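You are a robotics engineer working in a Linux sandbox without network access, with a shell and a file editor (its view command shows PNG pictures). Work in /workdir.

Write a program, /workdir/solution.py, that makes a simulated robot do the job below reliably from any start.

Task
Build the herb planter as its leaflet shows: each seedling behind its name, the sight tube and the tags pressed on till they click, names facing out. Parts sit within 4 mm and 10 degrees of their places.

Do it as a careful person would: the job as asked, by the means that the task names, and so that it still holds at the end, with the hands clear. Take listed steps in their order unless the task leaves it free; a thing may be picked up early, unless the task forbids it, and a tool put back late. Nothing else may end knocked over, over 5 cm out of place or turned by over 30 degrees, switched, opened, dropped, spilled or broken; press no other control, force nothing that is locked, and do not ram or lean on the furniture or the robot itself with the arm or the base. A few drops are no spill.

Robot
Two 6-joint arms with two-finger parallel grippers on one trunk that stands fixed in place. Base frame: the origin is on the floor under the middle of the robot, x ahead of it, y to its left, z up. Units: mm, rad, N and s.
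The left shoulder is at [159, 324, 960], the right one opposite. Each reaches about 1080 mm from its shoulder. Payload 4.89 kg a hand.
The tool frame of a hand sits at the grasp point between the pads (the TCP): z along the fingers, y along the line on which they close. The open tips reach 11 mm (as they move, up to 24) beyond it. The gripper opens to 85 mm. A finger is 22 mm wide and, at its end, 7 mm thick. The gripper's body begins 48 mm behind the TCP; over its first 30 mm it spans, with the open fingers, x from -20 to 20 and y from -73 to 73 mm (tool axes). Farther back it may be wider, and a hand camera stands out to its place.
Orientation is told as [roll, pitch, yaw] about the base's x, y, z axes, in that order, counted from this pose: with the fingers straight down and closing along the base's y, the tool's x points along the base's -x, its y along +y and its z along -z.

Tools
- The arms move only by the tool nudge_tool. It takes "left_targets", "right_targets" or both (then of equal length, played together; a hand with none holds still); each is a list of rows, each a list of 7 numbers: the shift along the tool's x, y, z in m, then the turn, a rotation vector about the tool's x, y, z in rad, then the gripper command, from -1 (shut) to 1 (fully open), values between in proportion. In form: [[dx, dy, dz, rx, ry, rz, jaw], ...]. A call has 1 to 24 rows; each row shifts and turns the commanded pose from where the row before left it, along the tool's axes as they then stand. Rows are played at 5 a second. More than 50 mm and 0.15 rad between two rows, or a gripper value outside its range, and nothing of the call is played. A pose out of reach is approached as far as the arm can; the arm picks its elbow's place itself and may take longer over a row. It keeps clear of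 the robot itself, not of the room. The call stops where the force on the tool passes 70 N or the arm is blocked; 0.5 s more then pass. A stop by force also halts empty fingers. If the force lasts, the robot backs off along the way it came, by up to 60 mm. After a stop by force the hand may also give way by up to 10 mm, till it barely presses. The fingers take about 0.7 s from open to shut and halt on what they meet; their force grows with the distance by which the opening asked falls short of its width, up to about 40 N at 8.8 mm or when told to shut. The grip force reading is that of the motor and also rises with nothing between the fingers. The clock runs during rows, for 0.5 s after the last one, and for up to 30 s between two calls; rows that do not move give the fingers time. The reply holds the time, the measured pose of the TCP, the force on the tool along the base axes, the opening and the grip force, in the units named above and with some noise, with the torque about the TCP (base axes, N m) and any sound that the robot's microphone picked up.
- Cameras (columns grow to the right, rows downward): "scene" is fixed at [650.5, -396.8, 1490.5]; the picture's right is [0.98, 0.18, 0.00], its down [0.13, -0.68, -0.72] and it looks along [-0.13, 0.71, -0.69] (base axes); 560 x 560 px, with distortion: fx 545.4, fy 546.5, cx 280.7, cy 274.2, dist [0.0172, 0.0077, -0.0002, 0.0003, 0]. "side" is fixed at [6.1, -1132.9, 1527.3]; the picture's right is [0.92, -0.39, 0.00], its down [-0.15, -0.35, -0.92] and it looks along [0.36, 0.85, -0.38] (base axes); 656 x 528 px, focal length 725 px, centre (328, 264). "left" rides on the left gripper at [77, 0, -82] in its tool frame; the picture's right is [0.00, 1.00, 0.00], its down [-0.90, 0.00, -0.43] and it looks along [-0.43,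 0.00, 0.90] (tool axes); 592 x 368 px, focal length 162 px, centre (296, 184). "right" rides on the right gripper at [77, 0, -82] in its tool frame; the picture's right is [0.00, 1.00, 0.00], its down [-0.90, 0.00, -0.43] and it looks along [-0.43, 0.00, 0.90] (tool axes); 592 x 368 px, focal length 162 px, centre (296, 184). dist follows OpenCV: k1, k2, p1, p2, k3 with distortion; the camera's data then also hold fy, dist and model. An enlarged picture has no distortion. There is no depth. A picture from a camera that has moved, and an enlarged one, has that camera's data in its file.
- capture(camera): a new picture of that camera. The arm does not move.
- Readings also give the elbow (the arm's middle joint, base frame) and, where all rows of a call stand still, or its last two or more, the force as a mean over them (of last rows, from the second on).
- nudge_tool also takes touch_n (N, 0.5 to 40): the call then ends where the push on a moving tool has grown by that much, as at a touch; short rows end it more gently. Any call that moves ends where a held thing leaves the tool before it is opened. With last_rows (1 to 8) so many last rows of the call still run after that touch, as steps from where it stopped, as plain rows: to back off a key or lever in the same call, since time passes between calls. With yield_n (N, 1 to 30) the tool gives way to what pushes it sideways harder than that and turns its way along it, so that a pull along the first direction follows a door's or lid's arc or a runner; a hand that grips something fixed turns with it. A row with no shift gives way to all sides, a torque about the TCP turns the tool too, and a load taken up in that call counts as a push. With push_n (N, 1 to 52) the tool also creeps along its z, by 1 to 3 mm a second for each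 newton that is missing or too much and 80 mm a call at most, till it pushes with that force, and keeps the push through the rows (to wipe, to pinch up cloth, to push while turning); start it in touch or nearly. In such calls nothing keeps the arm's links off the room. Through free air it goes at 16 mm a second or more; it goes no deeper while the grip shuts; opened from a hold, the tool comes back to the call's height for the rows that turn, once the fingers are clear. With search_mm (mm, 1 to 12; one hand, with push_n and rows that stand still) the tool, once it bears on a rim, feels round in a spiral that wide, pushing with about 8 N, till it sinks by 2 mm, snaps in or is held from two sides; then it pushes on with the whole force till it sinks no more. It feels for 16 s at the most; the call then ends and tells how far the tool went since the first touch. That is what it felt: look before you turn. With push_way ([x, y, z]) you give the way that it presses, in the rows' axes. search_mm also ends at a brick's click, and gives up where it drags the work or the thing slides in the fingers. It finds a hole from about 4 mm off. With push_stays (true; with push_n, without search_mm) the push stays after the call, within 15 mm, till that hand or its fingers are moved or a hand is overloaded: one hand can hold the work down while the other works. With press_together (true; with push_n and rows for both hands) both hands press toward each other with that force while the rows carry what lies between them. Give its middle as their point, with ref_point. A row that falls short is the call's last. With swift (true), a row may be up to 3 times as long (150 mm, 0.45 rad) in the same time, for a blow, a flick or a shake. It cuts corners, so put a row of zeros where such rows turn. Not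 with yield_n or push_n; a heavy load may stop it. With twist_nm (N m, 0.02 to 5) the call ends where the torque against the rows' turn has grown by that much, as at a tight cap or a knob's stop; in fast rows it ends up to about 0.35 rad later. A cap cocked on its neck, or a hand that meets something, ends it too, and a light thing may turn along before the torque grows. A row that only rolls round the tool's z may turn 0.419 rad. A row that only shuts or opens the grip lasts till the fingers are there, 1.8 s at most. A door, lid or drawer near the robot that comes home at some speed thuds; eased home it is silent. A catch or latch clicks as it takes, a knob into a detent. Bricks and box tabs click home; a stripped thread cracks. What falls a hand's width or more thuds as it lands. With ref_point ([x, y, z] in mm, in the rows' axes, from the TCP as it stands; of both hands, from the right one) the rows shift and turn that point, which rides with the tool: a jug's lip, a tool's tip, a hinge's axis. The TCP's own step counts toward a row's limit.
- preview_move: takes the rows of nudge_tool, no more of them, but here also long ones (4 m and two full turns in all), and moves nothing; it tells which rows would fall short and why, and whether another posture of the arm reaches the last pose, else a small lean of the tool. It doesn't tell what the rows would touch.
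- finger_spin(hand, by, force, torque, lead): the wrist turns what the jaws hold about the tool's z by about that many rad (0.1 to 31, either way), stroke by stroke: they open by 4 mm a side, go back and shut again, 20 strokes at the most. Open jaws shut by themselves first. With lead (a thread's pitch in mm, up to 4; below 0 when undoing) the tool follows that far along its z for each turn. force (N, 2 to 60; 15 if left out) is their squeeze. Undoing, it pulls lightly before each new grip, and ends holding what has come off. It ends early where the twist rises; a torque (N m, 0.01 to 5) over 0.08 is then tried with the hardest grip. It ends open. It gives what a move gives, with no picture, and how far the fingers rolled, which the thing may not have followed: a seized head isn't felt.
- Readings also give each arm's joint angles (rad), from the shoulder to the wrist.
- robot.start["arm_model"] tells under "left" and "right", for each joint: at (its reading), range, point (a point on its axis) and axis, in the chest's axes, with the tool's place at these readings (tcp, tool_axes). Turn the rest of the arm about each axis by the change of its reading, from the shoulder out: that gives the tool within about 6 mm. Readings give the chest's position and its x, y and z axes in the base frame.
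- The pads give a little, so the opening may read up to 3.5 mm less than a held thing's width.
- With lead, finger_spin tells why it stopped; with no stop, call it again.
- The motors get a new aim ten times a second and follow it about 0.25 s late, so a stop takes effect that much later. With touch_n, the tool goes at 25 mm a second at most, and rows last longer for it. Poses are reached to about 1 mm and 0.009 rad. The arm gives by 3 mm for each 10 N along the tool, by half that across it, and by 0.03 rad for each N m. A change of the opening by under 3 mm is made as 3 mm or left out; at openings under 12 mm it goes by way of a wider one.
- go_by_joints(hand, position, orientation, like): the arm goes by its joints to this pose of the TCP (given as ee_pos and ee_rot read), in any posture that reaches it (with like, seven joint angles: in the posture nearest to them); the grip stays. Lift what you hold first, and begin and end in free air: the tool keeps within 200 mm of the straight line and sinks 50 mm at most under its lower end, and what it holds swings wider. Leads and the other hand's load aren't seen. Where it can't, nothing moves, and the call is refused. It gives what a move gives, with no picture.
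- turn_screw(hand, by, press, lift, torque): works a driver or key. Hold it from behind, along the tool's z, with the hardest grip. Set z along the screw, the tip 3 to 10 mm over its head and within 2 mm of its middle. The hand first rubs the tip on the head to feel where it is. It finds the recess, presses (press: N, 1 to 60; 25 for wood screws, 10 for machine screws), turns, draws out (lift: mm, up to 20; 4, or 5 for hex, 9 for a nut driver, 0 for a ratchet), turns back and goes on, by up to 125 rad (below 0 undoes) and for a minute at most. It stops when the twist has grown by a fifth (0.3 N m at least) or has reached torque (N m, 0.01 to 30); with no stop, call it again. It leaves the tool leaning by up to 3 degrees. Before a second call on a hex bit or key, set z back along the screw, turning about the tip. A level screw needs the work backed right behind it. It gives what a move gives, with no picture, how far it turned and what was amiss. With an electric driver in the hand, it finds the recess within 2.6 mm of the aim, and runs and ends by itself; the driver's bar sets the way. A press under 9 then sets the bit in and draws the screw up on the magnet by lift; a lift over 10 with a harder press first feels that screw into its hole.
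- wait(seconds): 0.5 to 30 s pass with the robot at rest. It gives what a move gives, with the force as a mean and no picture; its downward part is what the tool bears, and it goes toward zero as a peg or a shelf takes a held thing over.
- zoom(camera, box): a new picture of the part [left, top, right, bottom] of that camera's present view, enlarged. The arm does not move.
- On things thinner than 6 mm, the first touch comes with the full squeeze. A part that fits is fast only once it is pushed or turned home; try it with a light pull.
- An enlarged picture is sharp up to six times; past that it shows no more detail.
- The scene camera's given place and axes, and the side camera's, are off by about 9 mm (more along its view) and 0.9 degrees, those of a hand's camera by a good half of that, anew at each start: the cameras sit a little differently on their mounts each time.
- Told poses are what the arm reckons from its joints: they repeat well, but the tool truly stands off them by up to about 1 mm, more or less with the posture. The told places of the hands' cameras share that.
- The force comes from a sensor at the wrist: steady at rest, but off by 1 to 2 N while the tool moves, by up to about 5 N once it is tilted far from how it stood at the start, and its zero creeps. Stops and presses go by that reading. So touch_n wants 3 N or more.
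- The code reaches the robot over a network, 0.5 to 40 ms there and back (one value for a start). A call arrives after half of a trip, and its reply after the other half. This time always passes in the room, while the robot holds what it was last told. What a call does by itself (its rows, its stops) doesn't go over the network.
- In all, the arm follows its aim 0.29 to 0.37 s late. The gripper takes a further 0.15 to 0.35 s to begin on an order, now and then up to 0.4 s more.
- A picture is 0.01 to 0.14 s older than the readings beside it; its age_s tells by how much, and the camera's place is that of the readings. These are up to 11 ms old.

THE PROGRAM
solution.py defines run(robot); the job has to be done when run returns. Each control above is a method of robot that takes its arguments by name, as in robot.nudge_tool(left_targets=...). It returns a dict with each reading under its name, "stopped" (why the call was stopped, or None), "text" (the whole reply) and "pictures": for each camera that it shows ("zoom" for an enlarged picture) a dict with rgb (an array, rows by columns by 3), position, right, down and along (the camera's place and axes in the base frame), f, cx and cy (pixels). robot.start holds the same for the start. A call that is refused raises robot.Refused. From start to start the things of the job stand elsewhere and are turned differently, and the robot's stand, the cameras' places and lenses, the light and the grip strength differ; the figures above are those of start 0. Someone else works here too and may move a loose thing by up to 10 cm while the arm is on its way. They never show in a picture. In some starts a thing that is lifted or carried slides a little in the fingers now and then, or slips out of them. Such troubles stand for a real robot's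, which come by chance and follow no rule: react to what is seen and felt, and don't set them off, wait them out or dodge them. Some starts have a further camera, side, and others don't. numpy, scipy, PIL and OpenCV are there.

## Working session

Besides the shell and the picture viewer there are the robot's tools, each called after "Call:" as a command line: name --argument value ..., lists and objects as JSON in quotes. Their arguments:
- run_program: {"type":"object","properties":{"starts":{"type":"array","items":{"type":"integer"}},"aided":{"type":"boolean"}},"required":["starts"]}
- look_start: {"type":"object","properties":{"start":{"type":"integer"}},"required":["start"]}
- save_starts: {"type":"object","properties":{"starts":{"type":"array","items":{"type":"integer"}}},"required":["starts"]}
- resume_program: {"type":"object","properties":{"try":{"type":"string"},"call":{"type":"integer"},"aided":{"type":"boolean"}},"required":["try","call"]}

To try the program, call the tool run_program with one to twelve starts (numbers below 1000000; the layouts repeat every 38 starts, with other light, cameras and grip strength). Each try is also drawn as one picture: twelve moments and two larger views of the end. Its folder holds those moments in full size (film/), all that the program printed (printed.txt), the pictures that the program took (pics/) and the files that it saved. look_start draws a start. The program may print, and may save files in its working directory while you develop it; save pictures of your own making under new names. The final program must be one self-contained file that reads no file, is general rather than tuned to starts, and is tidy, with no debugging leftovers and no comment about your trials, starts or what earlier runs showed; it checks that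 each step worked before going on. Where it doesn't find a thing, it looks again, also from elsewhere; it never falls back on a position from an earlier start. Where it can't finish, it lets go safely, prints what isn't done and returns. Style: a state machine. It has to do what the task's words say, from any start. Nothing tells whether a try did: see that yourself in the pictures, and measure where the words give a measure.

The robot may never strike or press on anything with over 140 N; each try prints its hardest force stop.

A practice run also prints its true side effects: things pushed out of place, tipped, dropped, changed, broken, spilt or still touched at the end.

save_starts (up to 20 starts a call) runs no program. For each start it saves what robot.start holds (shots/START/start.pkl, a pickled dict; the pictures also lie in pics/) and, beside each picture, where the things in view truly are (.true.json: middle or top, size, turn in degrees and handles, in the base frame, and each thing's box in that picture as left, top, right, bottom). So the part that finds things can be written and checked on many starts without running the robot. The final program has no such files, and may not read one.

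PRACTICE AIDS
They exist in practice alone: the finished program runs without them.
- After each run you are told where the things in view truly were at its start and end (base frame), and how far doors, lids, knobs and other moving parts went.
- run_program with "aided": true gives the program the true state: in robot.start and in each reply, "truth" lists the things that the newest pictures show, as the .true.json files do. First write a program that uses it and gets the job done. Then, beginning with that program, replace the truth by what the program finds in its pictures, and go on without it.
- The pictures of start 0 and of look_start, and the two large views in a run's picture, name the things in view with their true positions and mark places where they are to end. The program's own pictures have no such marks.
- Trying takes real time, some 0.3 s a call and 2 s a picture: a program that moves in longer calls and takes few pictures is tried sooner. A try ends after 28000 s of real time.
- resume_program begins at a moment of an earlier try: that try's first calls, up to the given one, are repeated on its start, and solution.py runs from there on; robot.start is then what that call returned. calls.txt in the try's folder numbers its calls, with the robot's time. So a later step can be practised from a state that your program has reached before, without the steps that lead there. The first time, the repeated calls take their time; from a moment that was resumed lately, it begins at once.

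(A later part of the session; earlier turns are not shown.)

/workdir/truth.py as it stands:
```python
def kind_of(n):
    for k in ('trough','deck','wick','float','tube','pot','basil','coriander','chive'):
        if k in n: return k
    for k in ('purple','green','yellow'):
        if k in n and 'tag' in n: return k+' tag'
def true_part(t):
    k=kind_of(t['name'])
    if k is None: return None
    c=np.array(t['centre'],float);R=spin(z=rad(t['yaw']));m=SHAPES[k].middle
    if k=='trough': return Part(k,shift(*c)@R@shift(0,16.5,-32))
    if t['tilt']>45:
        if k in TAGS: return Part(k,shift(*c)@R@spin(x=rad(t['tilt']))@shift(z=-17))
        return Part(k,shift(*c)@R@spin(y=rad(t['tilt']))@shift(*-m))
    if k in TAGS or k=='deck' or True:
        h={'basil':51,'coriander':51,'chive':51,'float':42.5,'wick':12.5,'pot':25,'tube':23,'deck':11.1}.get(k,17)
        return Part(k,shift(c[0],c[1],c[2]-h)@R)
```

```bash
cd /workdir && cat src/f_plan.py; cat dev.py; cat sm.sh; cat build.py; cat ed.py
```

```text
# ------------------------------------------------------------------ planning

FLOOR, POT_FOOT, DECK_FOOT, DECK_TOP = 7.8, 32.8, 58.0, 71.3     # heights in the planter


class Step:
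    """One part to fit: its seat in the trough's frame, and the step whose part takes it, if the trough doesn't."""

    def __init__(self, kind, seat, entry, guide=None, catch=3.0):
        self.kind, self.seat, self.guide = kind, shift(*seat), guide
        self.lead = entry - seat[2]     # how far over the seat its foot must be to come in from the side
        self.catch = catch              # if it stops higher than this over the seat, it has missed the way in
        self.clicks = kind in TAGS + ("tube",)
        self.entry = np.array([*seat[:2], entry])


def leaflet_steps():
    rod_top = FLOOR + 84.5
    wicks = [Step("wick", (x, 0, FLOOR), 25, catch=10) for x in STATIONS]
    deck = Step("deck", (0, 0, DECK_FOOT), rod_top)
    pots = [Step("pot", (x, 0, POT_FOOT), DECK_TOP, deck, 10) for x in STATIONS]
    seedlings = [Step(herb, (x, 0, POT_FOOT + 4), POT_FOOT + 49.7, pot, 12) for herb, x, pot in zip(HERBS, STATIONS, pots)]
    tags = [Step(tag, (x, SHELF_PEGS, 10), 20.8, catch=7) for tag, x in zip(TAGS, STATIONS)]
    return [*wicks, Step("float", (GAUGE, 0, FLOOR), 14), deck, Step("tube", (GAUGE, 0, DECK_TOP), rod_top, deck, 7),
            *pots, *seedlings, *tags]


STEPS = leaflet_steps()


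class Grip:
    """How the fingers take a kind of part."""

    def __init__(self, width, tips, turns=None, lean=26, lying_at=0, lying_width=None, length=None):
        self.width, self.tips = width, tips     # of the standing part; tips is their height on it
        self.turns = turns                      # of the closing line from the part's y; None for any
        self.lean = rad(lean)                   # the most that the hand may lean to fit the part
        self.lying_at = lying_at                # where along a lying part the tips go
        self.lying_width = lying_width or width
        self.length = length                    # if a lying part can be taken by its ends


GRIPS = {
    "wick": Grip(21.8, 13, lying_at=18, length=24.9),
    "float": Grip(6.6, 62, lying_at=18, lying_width=26),
    "deck": Grip(61.8, 7, turns=(0, np.pi), lean=1),
    "tube": Grip(26.4, 14, lean=18, lying_at=27, length=45.8),
    "pot": Grip(51.8, 41.5, lean=32, lying_at=44, length=49.7),
    **{herb: Grip(35.6, 47.5, lying_at=38) for herb in HERBS},
    **{tag: Grip(49, 21, turns=(np.pi / 2, -np.pi / 2), lean=32, lying_at=22) for tag in TAGS},
}
LEANS = rad([0, 8, -8, 16, -16, 23, -23, 30, -30, 37, -37, 45, -45, 55, -55])
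TILTS = rad([0, 12, 22, 30, 38, 45, 52, 58, 64])
RISES = np.array([0.0, 10, 25, 45, 75])
HOVER = 75.0                # the hand looks at a part from this far over its grasp
AMPLE = 8.0                 # more room than this makes no pose better
LEAFLET_PLACES = (-44, -62, 0, 35)      # where along its lower edge the leaflet may be slid to


def first(results):
    return next(filter(None, results), None)


def standing_grasp(grip, turn, lean):
    """The tool's pose in the frame of a standing part."""
    pivot = grip.tips + 8 * np.cos(lean) + 11 * abs(np.sin(lean))
    return shift(z=pivot) @ spin(z=turn) @ TOOL_DOWN @ spin(y=lean) @ shift(z=8 - tip_reach(grip.width))


def lying_grasp(part, pose, quarter, tilt, side):
    """The tool's pose in the frame of a lying part, and the width between the fingers.

    The hand leans back toward the part's top end, or so many quarter turns from there, with the camera on
    its upper side or, where side is -1, on its lower one."""
    grip, level = GRIPS[part.kind], apply(pose, part.shape.solid)[:, 2].min()
    width, along = (grip.length, grip.length / 2) if quarter % 2 else (grip.lying_width, grip.lying_at)
    corner = 11 * min(1, tilt / rad(25))
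    spot = apply(pose, (0, 0, along))
    spot[2] = max(level + 1.3, spot[2] - 11) + (11 - corner) * np.sin(tilt)
    turned = spin(z=heading(side * pose[:3, 2]) + quarter * np.pi / 2) @ TOOL_DOWN @ spin(y=side * tilt)
    return inverse(pose) @ shift(*spot) @ turned @ shift(corner * side, 0, -tip_reach(width)), width


def raised(poses, heights):
    """Each pose at each height above itself, as an array of poses by heights."""
    lifted = np.repeat(np.reshape(poses, (-1, 1, 4, 4)), len(heights), 1)
    lifted[..., 2, 3] += heights
    return lifted


class Move:
    """How one part is picked up and where it is put; a move that isn't final only sets it down better."""

    def __init__(self, part, grasp, width, lean):
        self.part, self.grasp, self.width, self.lean = part, grasp, width, lean
        self.merit, self.final, self.misses = -np.inf, False, 0
        self.opening = self.origin = self.goal = None


class Shove:
    """How the shut fingers slide the leaflet by way mm: from the tool pose start, beside its edge, to end."""

    def __init__(self, way, start, end):
        self.way, self.start, self.end = way, start, end


class Planner:
    def __init__(self, room, parts):
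        self.room, self.parts = room, parts
        self.roll = 0.0         # the wrist's roll at present
        self.shunned = []       # tool poses at which something went wrong

    def supposing(self, gone=(), room=None):
        other = copy.copy(self)
        other.room, other.parts = room or self.room, [part for part in self.parts if part not in gone]
        return other

    # --- judging tool poses

    def part_gaps(self, points, reach, skip):
        """The distance of balls from the nearest part, up to 25 mm."""
        gaps = np.full(len(points), 25.0)
        for part in self.parts:
            near = np.abs(points - part.middle).max(1) - reach < part.shape.extent + 25
            if part is not skip and near.any():
                gaps[near] = np.minimum(gaps[near], part.gap(points[near]) - reach[near])
        return gaps

    def gaps(self, points, radii, skip):
        """The least distance of each row of balls from the room and the parts."""
        flat, reach = points.reshape(-1, 3), np.tile(radii, len(points))
        gaps = np.minimum(self.room.distance(flat) - reach, self.part_gaps(flat, reach, skip))
        gaps[flat[:, 2] - 1.2 * reach < self.room.level + 0.3] = -5
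        return gaps.reshape(len(points), -1).min(1)

    def clearance(self, tools, opening, part=None, held=None, spare=0.11):
        """How much room the arm has at each tool pose; a part with a pose in the hand counts as carried."""
        joints = joints_for(tools, spare)
        result = np.full(len(joints), -99.0)
        good = np.isfinite(joints[:, 0])
        if good.any():
            balls = hand_balls(round(opening))
            if held is not None:
                skin = apply(held, part.shape.skin)
                balls = np.vstack([balls, np.c_[skin, np.zeros(len(skin))]])
            poses = np.reshape(tools, (-1, 4, 4))[good]
            points = balls[:, :3] @ poses[:, :3, :3].transpose(0, 2, 1) + poses[:, None, :3, 3]
            middles, radii = arm_balls(joints[good])
            own = np.linalg.norm(middles[:, 15:, :2] - ARM_BASE[:2], axis=2).min(1) - 215
            result[good] = np.min([self.gaps(points, balls[:, 3], part), self.gaps(middles, radii + 4, part), own], 0)
        return result.reshape(np.shape(tools)[:-2])

    def room_to_land(self, tools, part, width, opening):
        """The clearance for coming straight down to each tool pose and working the fingers there."""
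        result = self.clearance(tools, width, part)
        good = result > 0
        if good.any():
            above = self.clearance(raised(tools[good], RISES), opening, part).min(1)
            result[good] = np.minimum(result[good], above)
        return np.minimum(result, AMPLE)

    def blindness(self, tools, targets, part):
        """For each tool pose, the share of some points that other parts hide from the camera."""
        targets = np.broadcast_to(targets, (len(tools), *np.shape(targets)[-2:]))[:, :, None]
        eyes = (tools @ CAMERA_IN_TOOL)[:, None, None, :3, 3]
        rays = targets + np.linspace(0.05, 0.85, 28)[:, None] * (eyes - targets)
        flat = rays.reshape(-1, 3)
        return (self.part_gaps(flat, np.zeros(len(flat)), part).reshape(rays.shape[:3]).min(2) < 1.5).mean(1)

    def distrust(self, tools):
        """For each tool pose, how often something went wrong at one like it."""
        count = np.zeros(len(tools))
        for pose in self.shunned:
            change = inverse(pose) @ tools
            count += (np.linalg.norm(change[:, :3, 3], axis=1) < 25) & (np.trace(change, axis1=1, axis2=2) > 3.9)
        return count

    def viewpoint(self, target, yaws, part=None, leans=(0.0, -0.3), distances=(85, 125)):
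        """The tool pose, at one of some headings, from which the camera best sees a point; or None."""
        choices = np.array(list(itertools.product(yaws, leans, distances)))
        tools = np.array([shift(*target) @ spin(z=yaw) @ TOOL_DOWN @ spin(y=lean) @ shift(z=-distance)
                          for yaw, lean, distance in choices])
        room = self.clearance(tools, FULL_OPENING)
        merits = np.minimum(room, 15) - 20 * self.blindness(tools, target + circle(12, 0, count=5), part) \
            - 10 * self.distrust(tools) - np.abs(joints_for(tools)[:, 5] - self.roll) - np.linspace(0, 3, len(tools))
        return tools[np.where(room > 5, merits, -np.inf).argmax()] if room.max() > 5 else None

    # --- choosing moves

    def picks(self, part):
        """The best way to pick a part up for each kind of hold, the best first."""
        grip = GRIPS[part.kind]
        if part.upright:
            holds = [[Move(part, standing_grasp(grip, turn, lean), grip.width, abs(lean)) for turn in turns]
                     for lean in (LEANS if grip.lean > 0.1 else LEANS[:1])
                     for turns in ([[turn] for turn in grip.turns] if grip.turns else [np.arange(24) * np.pi / 12])]
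        else:
            holds = [[Move(part, *lying_grasp(part, part.pose, quarter, tilt, side), tilt / 4)]
                     for quarter in range(0, 4, 1 if grip.length else 2) for tilt in TILTS for side in (1, -1)]
        marks = np.array([part.middle, part.pose[:3, 3] + 3 * UP])
        for width in {hold[0].width for hold in holds}:
            moves = [move for hold in holds for move in hold if move.width == width]
            for spare, cost in ((22, 0.0), (13, 1.5), (7, 4.0)):
                tools = np.array([part.pose @ move.grasp for move in moves])
                opening = min(width + spare, FULL_OPENING)
                gaps = self.room_to_land(tools, part, width, opening)
                merits = gaps - cost - 0.5 * np.abs(joints_for(tools)[:, 5] - self.roll) - 8 * self.distrust(tools) \
                    - 3 * self.blindness(tools, marks, part) - 4 * self.blindness(shift(z=HOVER) @ tools, marks, part)
                for move, gap, merit in zip(moves, gaps, merits):
                    if gap > 0.5 and merit - 9 * move.lean > move.merit:
                        move.merit, move.opening = merit - 9 * move.lean, opening
                moves = [move for move, gap in zip(moves, gaps) if -10 < gap < AMPLE]
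                if not moves:
                    break
        best = [max(hold, key=lambda move: move.merit) for hold in holds]
        return sorted((move for move in best if move.opening), key=lambda move: -move.merit)

    def landing(self, part, goals, grasps, width, step=None):
        """The merits of putting a part down at some goals with some grasps; at its seat, the camera's sight counts too."""
        tools = goals @ grasps
        room = self.room_to_land(tools, part, width, width + 6)
        merits = room - 0.8 * np.abs(joints_for(tools)[:, 5]) - 8 * self.distrust(tools)
        if step:
            marks = apply(np.reshape(goals, (-1, 4, 4))[0], [(0, 0, step.lead + rise) for rise in (2, 28, 45)])
            merits -= 7 * self.blindness(shift(z=step.lead + 28) @ tools, marks, part)
        return np.where(room > 0.3, merits, -np.inf)

    def seat_grasp(self, part, step, seat):
        """The grasp that suits a part's seat best; None if the hand can't get there."""
        grip = GRIPS[part.kind]
        turns, leans = np.array(list(itertools.product(grip.turns or np.arange(12) * np.pi / 6, LEANS[np.abs(LEANS) < grip.lean]))).T
        grasps = np.array([standing_grasp(grip, turn, lean) for turn, lean in zip(turns, leans)])
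        merits = self.landing(part, seat, grasps, grip.width, step) - 9 * np.abs(leans)
        return grasps[merits.argmax()] if np.isfinite(merits.max()) else None

    def free_spots(self, part):
        """Open places on the table, the roomiest first."""
        xs, ys = self.room.front + np.arange(80, 300, 15), self.room.left - np.arange(170, 560, 15)
        spots = np.array([(x, y, self.room.level + 10) for x in xs if x > 440 for y in ys])
        room = np.min([other.distance(spots) for other in self.parts if other is not part], 0)
        merits = np.minimum(room, 90) - 0.03 * np.linalg.norm(spots - part.middle, axis=1)
        kept = []
        for index in np.argsort(-merits):
            spot = spots[index, :2]
            if room[index] > part.shape.solid[:, :2].max() + 15 and all(np.hypot(*spot - s) > 60 for s in kept):
                kept.append(spot)
        return kept[:4]

    def staging(self, part, grasp):
        """Poses on free spots, and their merits, in which a part stands ready for a grasp, or with none lies ready."""
        if grasp is None:
            rest = part.shape.lowered(shift(*-part.middle) @ part.pose, self.room.level)
            next_grasp, width = lying_grasp(part, rest, 0, rad(52), 1)
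        else:
            rest, next_grasp, width = shift(z=self.room.level), grasp, GRIPS[part.kind].width
        poses = np.array([shift(*spot) @ spin(z=turn) @ rest for spot in self.free_spots(part)
                          for turn in np.arange(12) * np.pi / 6]).reshape(-1, 4, 4)
        room = self.room_to_land(poses @ next_grasp, part, width, width + 13) if len(poses) else np.zeros(0)
        if grasp is not None and part.shape.round:
            room = np.repeat(room.reshape(-1, 12).max(1), 12)
        return poses[room > 1], room[room > 1] - AMPLE

    def best_of(self, picks, goals_for, step=None):
        """The pick that goes best with one of its goals, with that goal filled in; or None."""
        best, best_merit = None, -np.inf
        for move in picks:
            goals, merits = goals_for(move)
            if move.merit + AMPLE > best_merit + 1 and len(goals) and (goals[0] @ move.grasp)[2, 2] < -0.3:
                merits = move.merit + merits + self.landing(move.part, goals, move.grasp, move.width, step)
                if merits.max() > best_merit:
                    best, best_merit = move, merits.max()
                    move.goal, move.final = goals[merits.argmax()], step is not None
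        return best

    def move(self, part, step=None, seat=None):
        """The move that brings a part to its seat or nearer to that, or with no seat to a free spot; or None."""
        grip = GRIPS[part.kind]
        grasp = self.seat_grasp(part, step, seat) if step else standing_grasp(grip, (grip.turns or [0])[0], 0)
        picks = [] if grasp is None else self.picks(part)
        if not picks:
            return None

        def seats(move):
            turns = np.arange(12) * np.pi / 6 - heading(move.grasp[:3, 1]) if part.shape.round else [0]
            return np.array([seat @ spin(z=turn) for turn in turns]), 0.0

        move = self.best_of([pick for pick in picks if step and part.upright and pick.lean < grip.lean], seats, step)
        for next_grasp in [grasp] if part.upright else [grasp, None]:
            if move is None:
                spots = self.staging(part, next_grasp)
                move = self.best_of(picks, lambda _: spots)
        return move

    def make_room(self, part, loose, step=None, seat=None):
        """A move that takes away one of the loose parts that are in a part's way; or None."""
        places = np.array([part.middle, seat[:3, 3] if step else part.middle])
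        others = [other for other in loose if other is not part]
        in_way = sorted(others, key=lambda other: other.gap(places).min())[:7]
        if not self.supposing(in_way).move(part, step, seat):
            return None
        for other in in_way[::-1]:
            rest = [p for p in in_way if p is not other]
            if self.supposing(rest).move(part, step, seat):
                in_way = rest
        return first(self.move(other) for other in in_way) or first(self.make_room(other, others) for other in in_way if step)

    def shove(self, place, loose=()):
        """How to slide the leaflet to a place along its lower edge, or a move that clears its way; or None."""
        way = (inverse(self.room.leaflet) @ self.room.leaflet_home @ shift(y=place))[1, 3]
        if abs(way) < 9:
            return None
        after, ahead = self.supposing(room=self.room.with_leaflet_slid(way)), np.sign(way) * self.room.leaflet[:3, 1]
        in_way = [part for part in self.parts
                  if after.room.leaflet_gap(part.outline).min() < min(8, self.room.leaflet_gap(part.outline).min() - 1)]
        if in_way:
            return first(self.move(part) or self.make_room(part, loose) for part in in_way if part in loose)
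        spot = apply(self.room.leaflet @ SHEET_SLOPE, (180, -np.sign(way) * 236, -20))
        choices = rad(list(itertools.product(range(-30, 31, 10), (30, 45, 60), (0, 90, 180, 270))))
        tools = np.array([shift(*spot) @ spin(z=yaw) @ TOOL_DOWN @ spin(y=-tilt) @ spin(z=roll) @ shift(z=-tip_reach(0))
                          for yaw, tilt, roll in choices])
        room = np.min([self.clearance(tools @ shift(z=-back), 0) for back in (0, 35, HOVER)]
                      + [after.clearance(shift(*abs(way) * ahead) @ tools @ shift(z=-back), 0) for back in (0, HOVER)], 0)
        if room.max() < 4:
            return None
        start, balls = tools[(room - 6 * np.abs(choices[:, 0]) - 8 * self.distrust(tools)).argmax()], hand_balls(0)
        slack = (self.room.leaflet_gap(apply(start, balls[:, :3])) - balls[:, 3]).min() + 2
        return Shove(way, start, shift(*(abs(way) + slack) * ahead) @ start)

    def next_move(self, parts, loose, step, seat):
        """The best move for one of some parts; if need be one that makes room, or goes low beside the other kit."""
        for self.room.headroom in (78.0, 30.0):
            moves = [move for move in (self.move(part, step, seat) for part in parts) if move]
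            move = max(moves, key=lambda move: move.merit + 20 * move.final, default=None) \
                or first(self.make_room(part, loose, step, seat) for part in parts)
            if move:
                return move
        self.room.headroom = 78.0
        for place, part in itertools.product(LEAFLET_PLACES, parts):
            room = copy.copy(self.room)
            room.leaflet = room.leaflet_home @ shift(y=place)
            if self.supposing([other for other in loose if other is not part], room).move(part, step, seat):
                move = self.shove(place, loose)
                if move:
                    return move
        return None

    def route(self, start, goal, opening, part=None, held=None):
        """Tool poses, a row apart, that lead from one pose to another clear of everything; or None."""
        below = hand_balls(round(opening))[:, :3]
        if held is not None:
            below = np.vstack([below, apply(held, part.shape.skin)])
        ends = np.vstack([joints_for(start, -0.1), joints_for(goal, 0.02)])
        if not np.isfinite(ends).all():
            return None

        def ways():
            if np.linalg.norm((goal - start)[:2, 3]) < 30:
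                yield arm_frames(swing_between(*ends))[0]
            for by_hub, height in ((False, 118), (False, 155), (True, 155), (True, 220), (False, 300)):
                tops = [shift(z=max(0, self.room.level + height - apply(end, below)[:, 2].min())) @ end
                        for end in (start, goal)]
                stops = list(joints_for(tops, 0.0))
                if by_hub:
                    hub = shift(self.room.front + 190, self.room.left - 330, self.room.level + height + 70)
                    middle = joints_for(hub @ TOOL_DOWN)[0]
                    stops[1:1] = [np.r_[middle[:5], stop[5]] for stop in stops]
                if np.isfinite(stops).all():
                    swings = [arm_frames(swing_between(a, b))[0] for a, b in zip(stops, stops[1:])]
                    yield np.concatenate([line_between(start, tops[0], 30), *swings, line_between(tops[1], goal, 30)])

        needed = min(12, self.clearance(np.array([start, goal]), opening, part, held, -0.1).min() - 1)
        best = (min(needed, 0), None)
        for poses in ways():
            between = [line_between(a, b, 20)[0] for a, b in zip(poses, poses[1:])]
            gap = self.clearance(np.array([*poses, *between]), opening, part, held, -0.1).min()
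            if gap >= needed:
                return list(poses)
            if gap > best[0]:
                best = (gap, list(poses))
        return best[1]
import pickle, time, traceback
LOG=None
def angle_between(a,b): return float(np.arccos(np.clip(np.dot(a,b),-1,1)))
def P(*a): print(*a,file=LOG,flush=True)
class Spy:
    """records everything that the robot returns"""
    def __init__(s,robot): s.r=robot;s.start=robot.start;s.Refused=robot.Refused;s.truth=[];s.n=0;s.pics=0;s.job=None;s.meta=[]
    def __getattr__(s,name):
        f=getattr(s.r,name)
        def call(**kw):
            r=f(**kw);s.n+=1
            if name in('capture','zoom'):
                s.truth=r.get('truth') or [];p=list(r['pictures'].values())[-1] if name=='capture' else r['pictures']['zoom'];j=s.job
                cv2.imwrite('p%03d.png'%s.pics,p['rgb'][...,::-1])
                s.meta.append(dict(pic={k:v for k,v in p.items() if k!='rgb'},width=j.arm.width,truth=s.truth,call=s.n,state=j.now,mount=j.camera.mount,white=j.camera.white,
                    parts=[(q.kind,q.pose) for q in j.parts],held=j.held,tool=j.arm.tool(),room=j.room and (j.room.front,j.room.left,j.room.level,j.room.leaflet),
                    part=j.parts.index(j.move.part) if isinstance(j.move,Move) and j.move.part in j.parts else None,seated={STEPS.index(k):j.parts.index(q) for k,q in j.seated.items()}))
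                s.pics+=1
            elif name=='nudge_tool':
                ex=[l for l in r['text'].split('\n') if l.startswith(('heard','the left','the right'))]
                if r['stopped'] or ex or 'push_n' in kw:
                    st=(r['stopped'] or '').replace('the force on the tool changed by as much as was asked','TOUCH').split(': ',1)[-1].split('; the comm')[0]
                    j=s.job;z=''
                    if j.held is not None and j.move.goal is not None:
                        T=shift(*r['left_ee_pos']);T[:3,:3]=Rotation.from_euler('xyz',r['left_ee_rot']).as_matrix()
                        z='off %s'%((T@TOOL_DOWN@j.held)[:3,3]-j.move.goal[:3,3]).round(1)
                    P('     #%d'%s.n,{k:v for k,v in kw.items() if k in('touch_n','push_n','search_mm')},st,ex,z,'F',r['left_contact_force'],'w',r['left_opening'])
            return r
        return call
def err(spy,part):
    c=[true_part(t) for t in spy.truth if kind_of(t['name'])==part.kind]
    if not c: return ''
    q=min(c,key=lambda q:np.linalg.norm(q.middle-part.middle));s='err %s'%(part.middle-q.middle).round(1)
    if not part.shape.round or not part.upright: s+=' a%.1f'%np.degrees(angle_between(part.pose[:3,0 if part.upright else 2],q.pose[:3,0 if part.upright else 2]))
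    return s
_track,_in_hand,_lettering=track,in_hand,lettering
def track(views,part,others,*a,**k):
    b=part.middle;ok=_track(views,part,others,*a,**k)
    if (len(views)==1 or not ok) and SPY.job.now!='inspect': P('     p%d track'%(SPY.pics-1),part.kind,'%.2f'%part.score,'moved',(part.middle-b).round(1),err(SPY,part))
    return ok
def in_hand(view,part,held,others):
    h=_in_hand(view,part,held,others)
    if h is None: P('     p%d in_hand NONE %.2f'%(SPY.pics-1,part.score),err(SPY,Part(part.kind,view.tool@held)))
    else: P('     p%d in_hand %.2f d'%(SPY.pics-1,part.score),(apply(h,part.shape.middle)-apply(held,part.shape.middle)).round(1),np.degrees(rotation_vector(h@inverse(held))).round(1),'y%.1f w%.1f'%(apply(h,part.shape.middle)[1],view.opening),err(SPY,Part(part.kind,view.tool@h)))
    return h
def lettering(view,tag,o):
    r=_lettering(view,tag,o);P('     lettering',r);return r
class DevJob(Job):
    now='start'
    def report(s,text): P('** %.0f s'%s.arm.reading['time'],text)
_next=Planner.next_move
def _nm(s,*a):
    t=time.process_time();m=_next(s,*a);t='cpu %.1f'%(time.process_time()-t)
    if isinstance(m,Move):
        G=m.part.pose@m.grasp;D=m.goal@m.grasp
        P('  plan #%d'%SPY.n,m.part.kind,m.part.middle[:2].round(),'final' if m.final else 'stage','tilt %.0f>%.0f open %.0f merit %.1f'%(np.degrees(np.arccos(min(1,-G[2,2]))),np.degrees(np.arccos(min(1,-D[2,2]))),m.opening,m.merit),t)
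    elif m: P('  plan #%d shove %.0f'%(SPY.n,m.way),t)
    return m
Planner.next_move=_nm
_hidden=hidden
def hidden(view,part,others):
    h=_hidden(view,part,others)
    if SPY.job.now!='inspect': P('     hidden?',part.kind,h)
    return h
def _wrap(name):
    f=getattr(Job,name)
    def g(s,*a):
        s.now=name;r=f(s,*a)
        if name=='survey':
            P('  room',s.room.front,s.room.left,'%.1f'%s.room.level,s.room.leaflet[:2,3].round(1),'%.1f'%np.degrees(heading(s.room.leaflet[:3,0])),'mount',s.camera.mount[:3,3].round(1),(100*rotation_vector(s.camera.mount)).round(2),'missing',[k for k,v in s.missing.items() if v])
        if name=='slide_leaflet': P('  leaflet at',(inverse(s.room.leaflet_home)@s.room.leaflet)[:2,3].round(1),'%.1f'%np.degrees(heading(s.room.leaflet[:3,0])),'way %.0f'%s.move.way)
        if name=='inspect' and hasattr(s,'inspected'): P('  inspect',' '.join(k[:4]+':'+''.join('+' if a else 'h' if h else '-' for a,h in v) for k,v in s.inspected))
        if name=='insert' and r==s.carry: P('** miss',s.step.kind)
        return r
    g.__name__=name;setattr(DevJob,name,g)
SNAP={}
def _choose(s):
    SNAP[SPY.n]=dict(parts=[(q.kind,q.pose) for q in s.parts],room=(s.room.front,s.room.left,s.room.level,s.room.leaflet),mount=s.camera.mount,white=s.camera.white,
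        seated={STEPS.index(k):s.parts.index(q) for k,q in s.seated.items()},opening=s.arm.opening,home=s.room.leaflet_home)
    return Job.choose(s)
_choose.__name__='choose';DevJob.choose=_choose
def _park(s):
    import os
    if s.arm.reading['time']<1: return Job.park(s)
    d,n=open('/workdir/resume.txt').read().split();m=pickle.load(open('/workdir/runs/%s/snap.pkl'%d,'rb'))[int(n)];SPY.n=int(n)
    s.room=Room(*m['room'][:3]);s.room.leaflet=m['room'][3];s.room.leaflet_home=m.get('home',s.room.leaflet);s.parts[:]=[Part(*p) for p in m['parts']];s.trough=s.parts[0];s.planner=Planner(s.room,s.parts)
    s.camera.mount,s.camera.white,s.arm.opening=m['mount'],m['white'],m['opening'];s.seated={STEPS[k]:s.parts[i] for k,i in m['seated'].items()}
    return s.choose
_park.__name__='park';DevJob.park=_park
_plug=plug_shows
def plug_shows(view,p,others):
    ok=_plug(view,p,others);SPY.job.now=='inspect' or P('     plug %.2f'%p.score,foliage([view],p).round(2),err(SPY,p));return ok
for _n in 'survey search approach grasp carry aim insert set_down release recover finish read_tag slide_leaflet put_back inspect'.split(): _wrap(_n)
def run(robot):
    global LOG,SPY
    LOG=open('log.txt','w');SPY=Spy(robot);job=SPY.job=DevJob(SPY);t0=time.time()
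    try: job.run()
    except Exception: P(traceback.format_exc());print('CRASH')
    pickle.dump(SNAP,open('snap.pkl','wb'));pickle.dump(SPY.meta,open('meta.pkl','wb'))
    print('done',len(job.seated),'real %.0f cpu %.0f'%(time.time()-t0,time.process_time()))
# summary of a run: sm.sh 018
for d in runs/$1_start*; do echo "== $d $(grep -ac 'is in place' $d/log.txt)"; grep -a '^\*\*\|leaflet at\|inspect\|Traceback\|Error\|shove' $d/log.txt | grep -av 'is in place\|found 16' | cut -c1-170 | head -${2:-10}; done
import sys,glob
files=sorted(glob.glob('src/[a-%s]_*.py'%sys.argv[1]))+sys.argv[2:]
open('solution.py','w').write('\n\n'.join(open(f).read().strip('\n')+'\n' for f in files))
compile(open('solution.py').read(),'solution.py','exec')
def sub(f,a,b):
    f='/workdir/src/'+f+'.py' if '.' not in f else '/workdir/'+f
    s=open(f).read();assert s.count(a)==1,(f,s.count(a),a);open(f,'w').write(s.replace(a,b))
def between(f,a,b,new):
    f='/workdir/src/'+f+'.py' if '.' not in f else '/workdir/'+f
    s=open(f).read();assert s.count(a)==1,(f,a);i=s.index(a);j=s.index(b,i+1) if b else len(s);open(f,'w').write(s[:i]+new+s[j:])
```

```bash
cd /workdir && python3 build.py g truth.py dev.py && cp -r src src_019b && echo ok
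```

```text
ok
```

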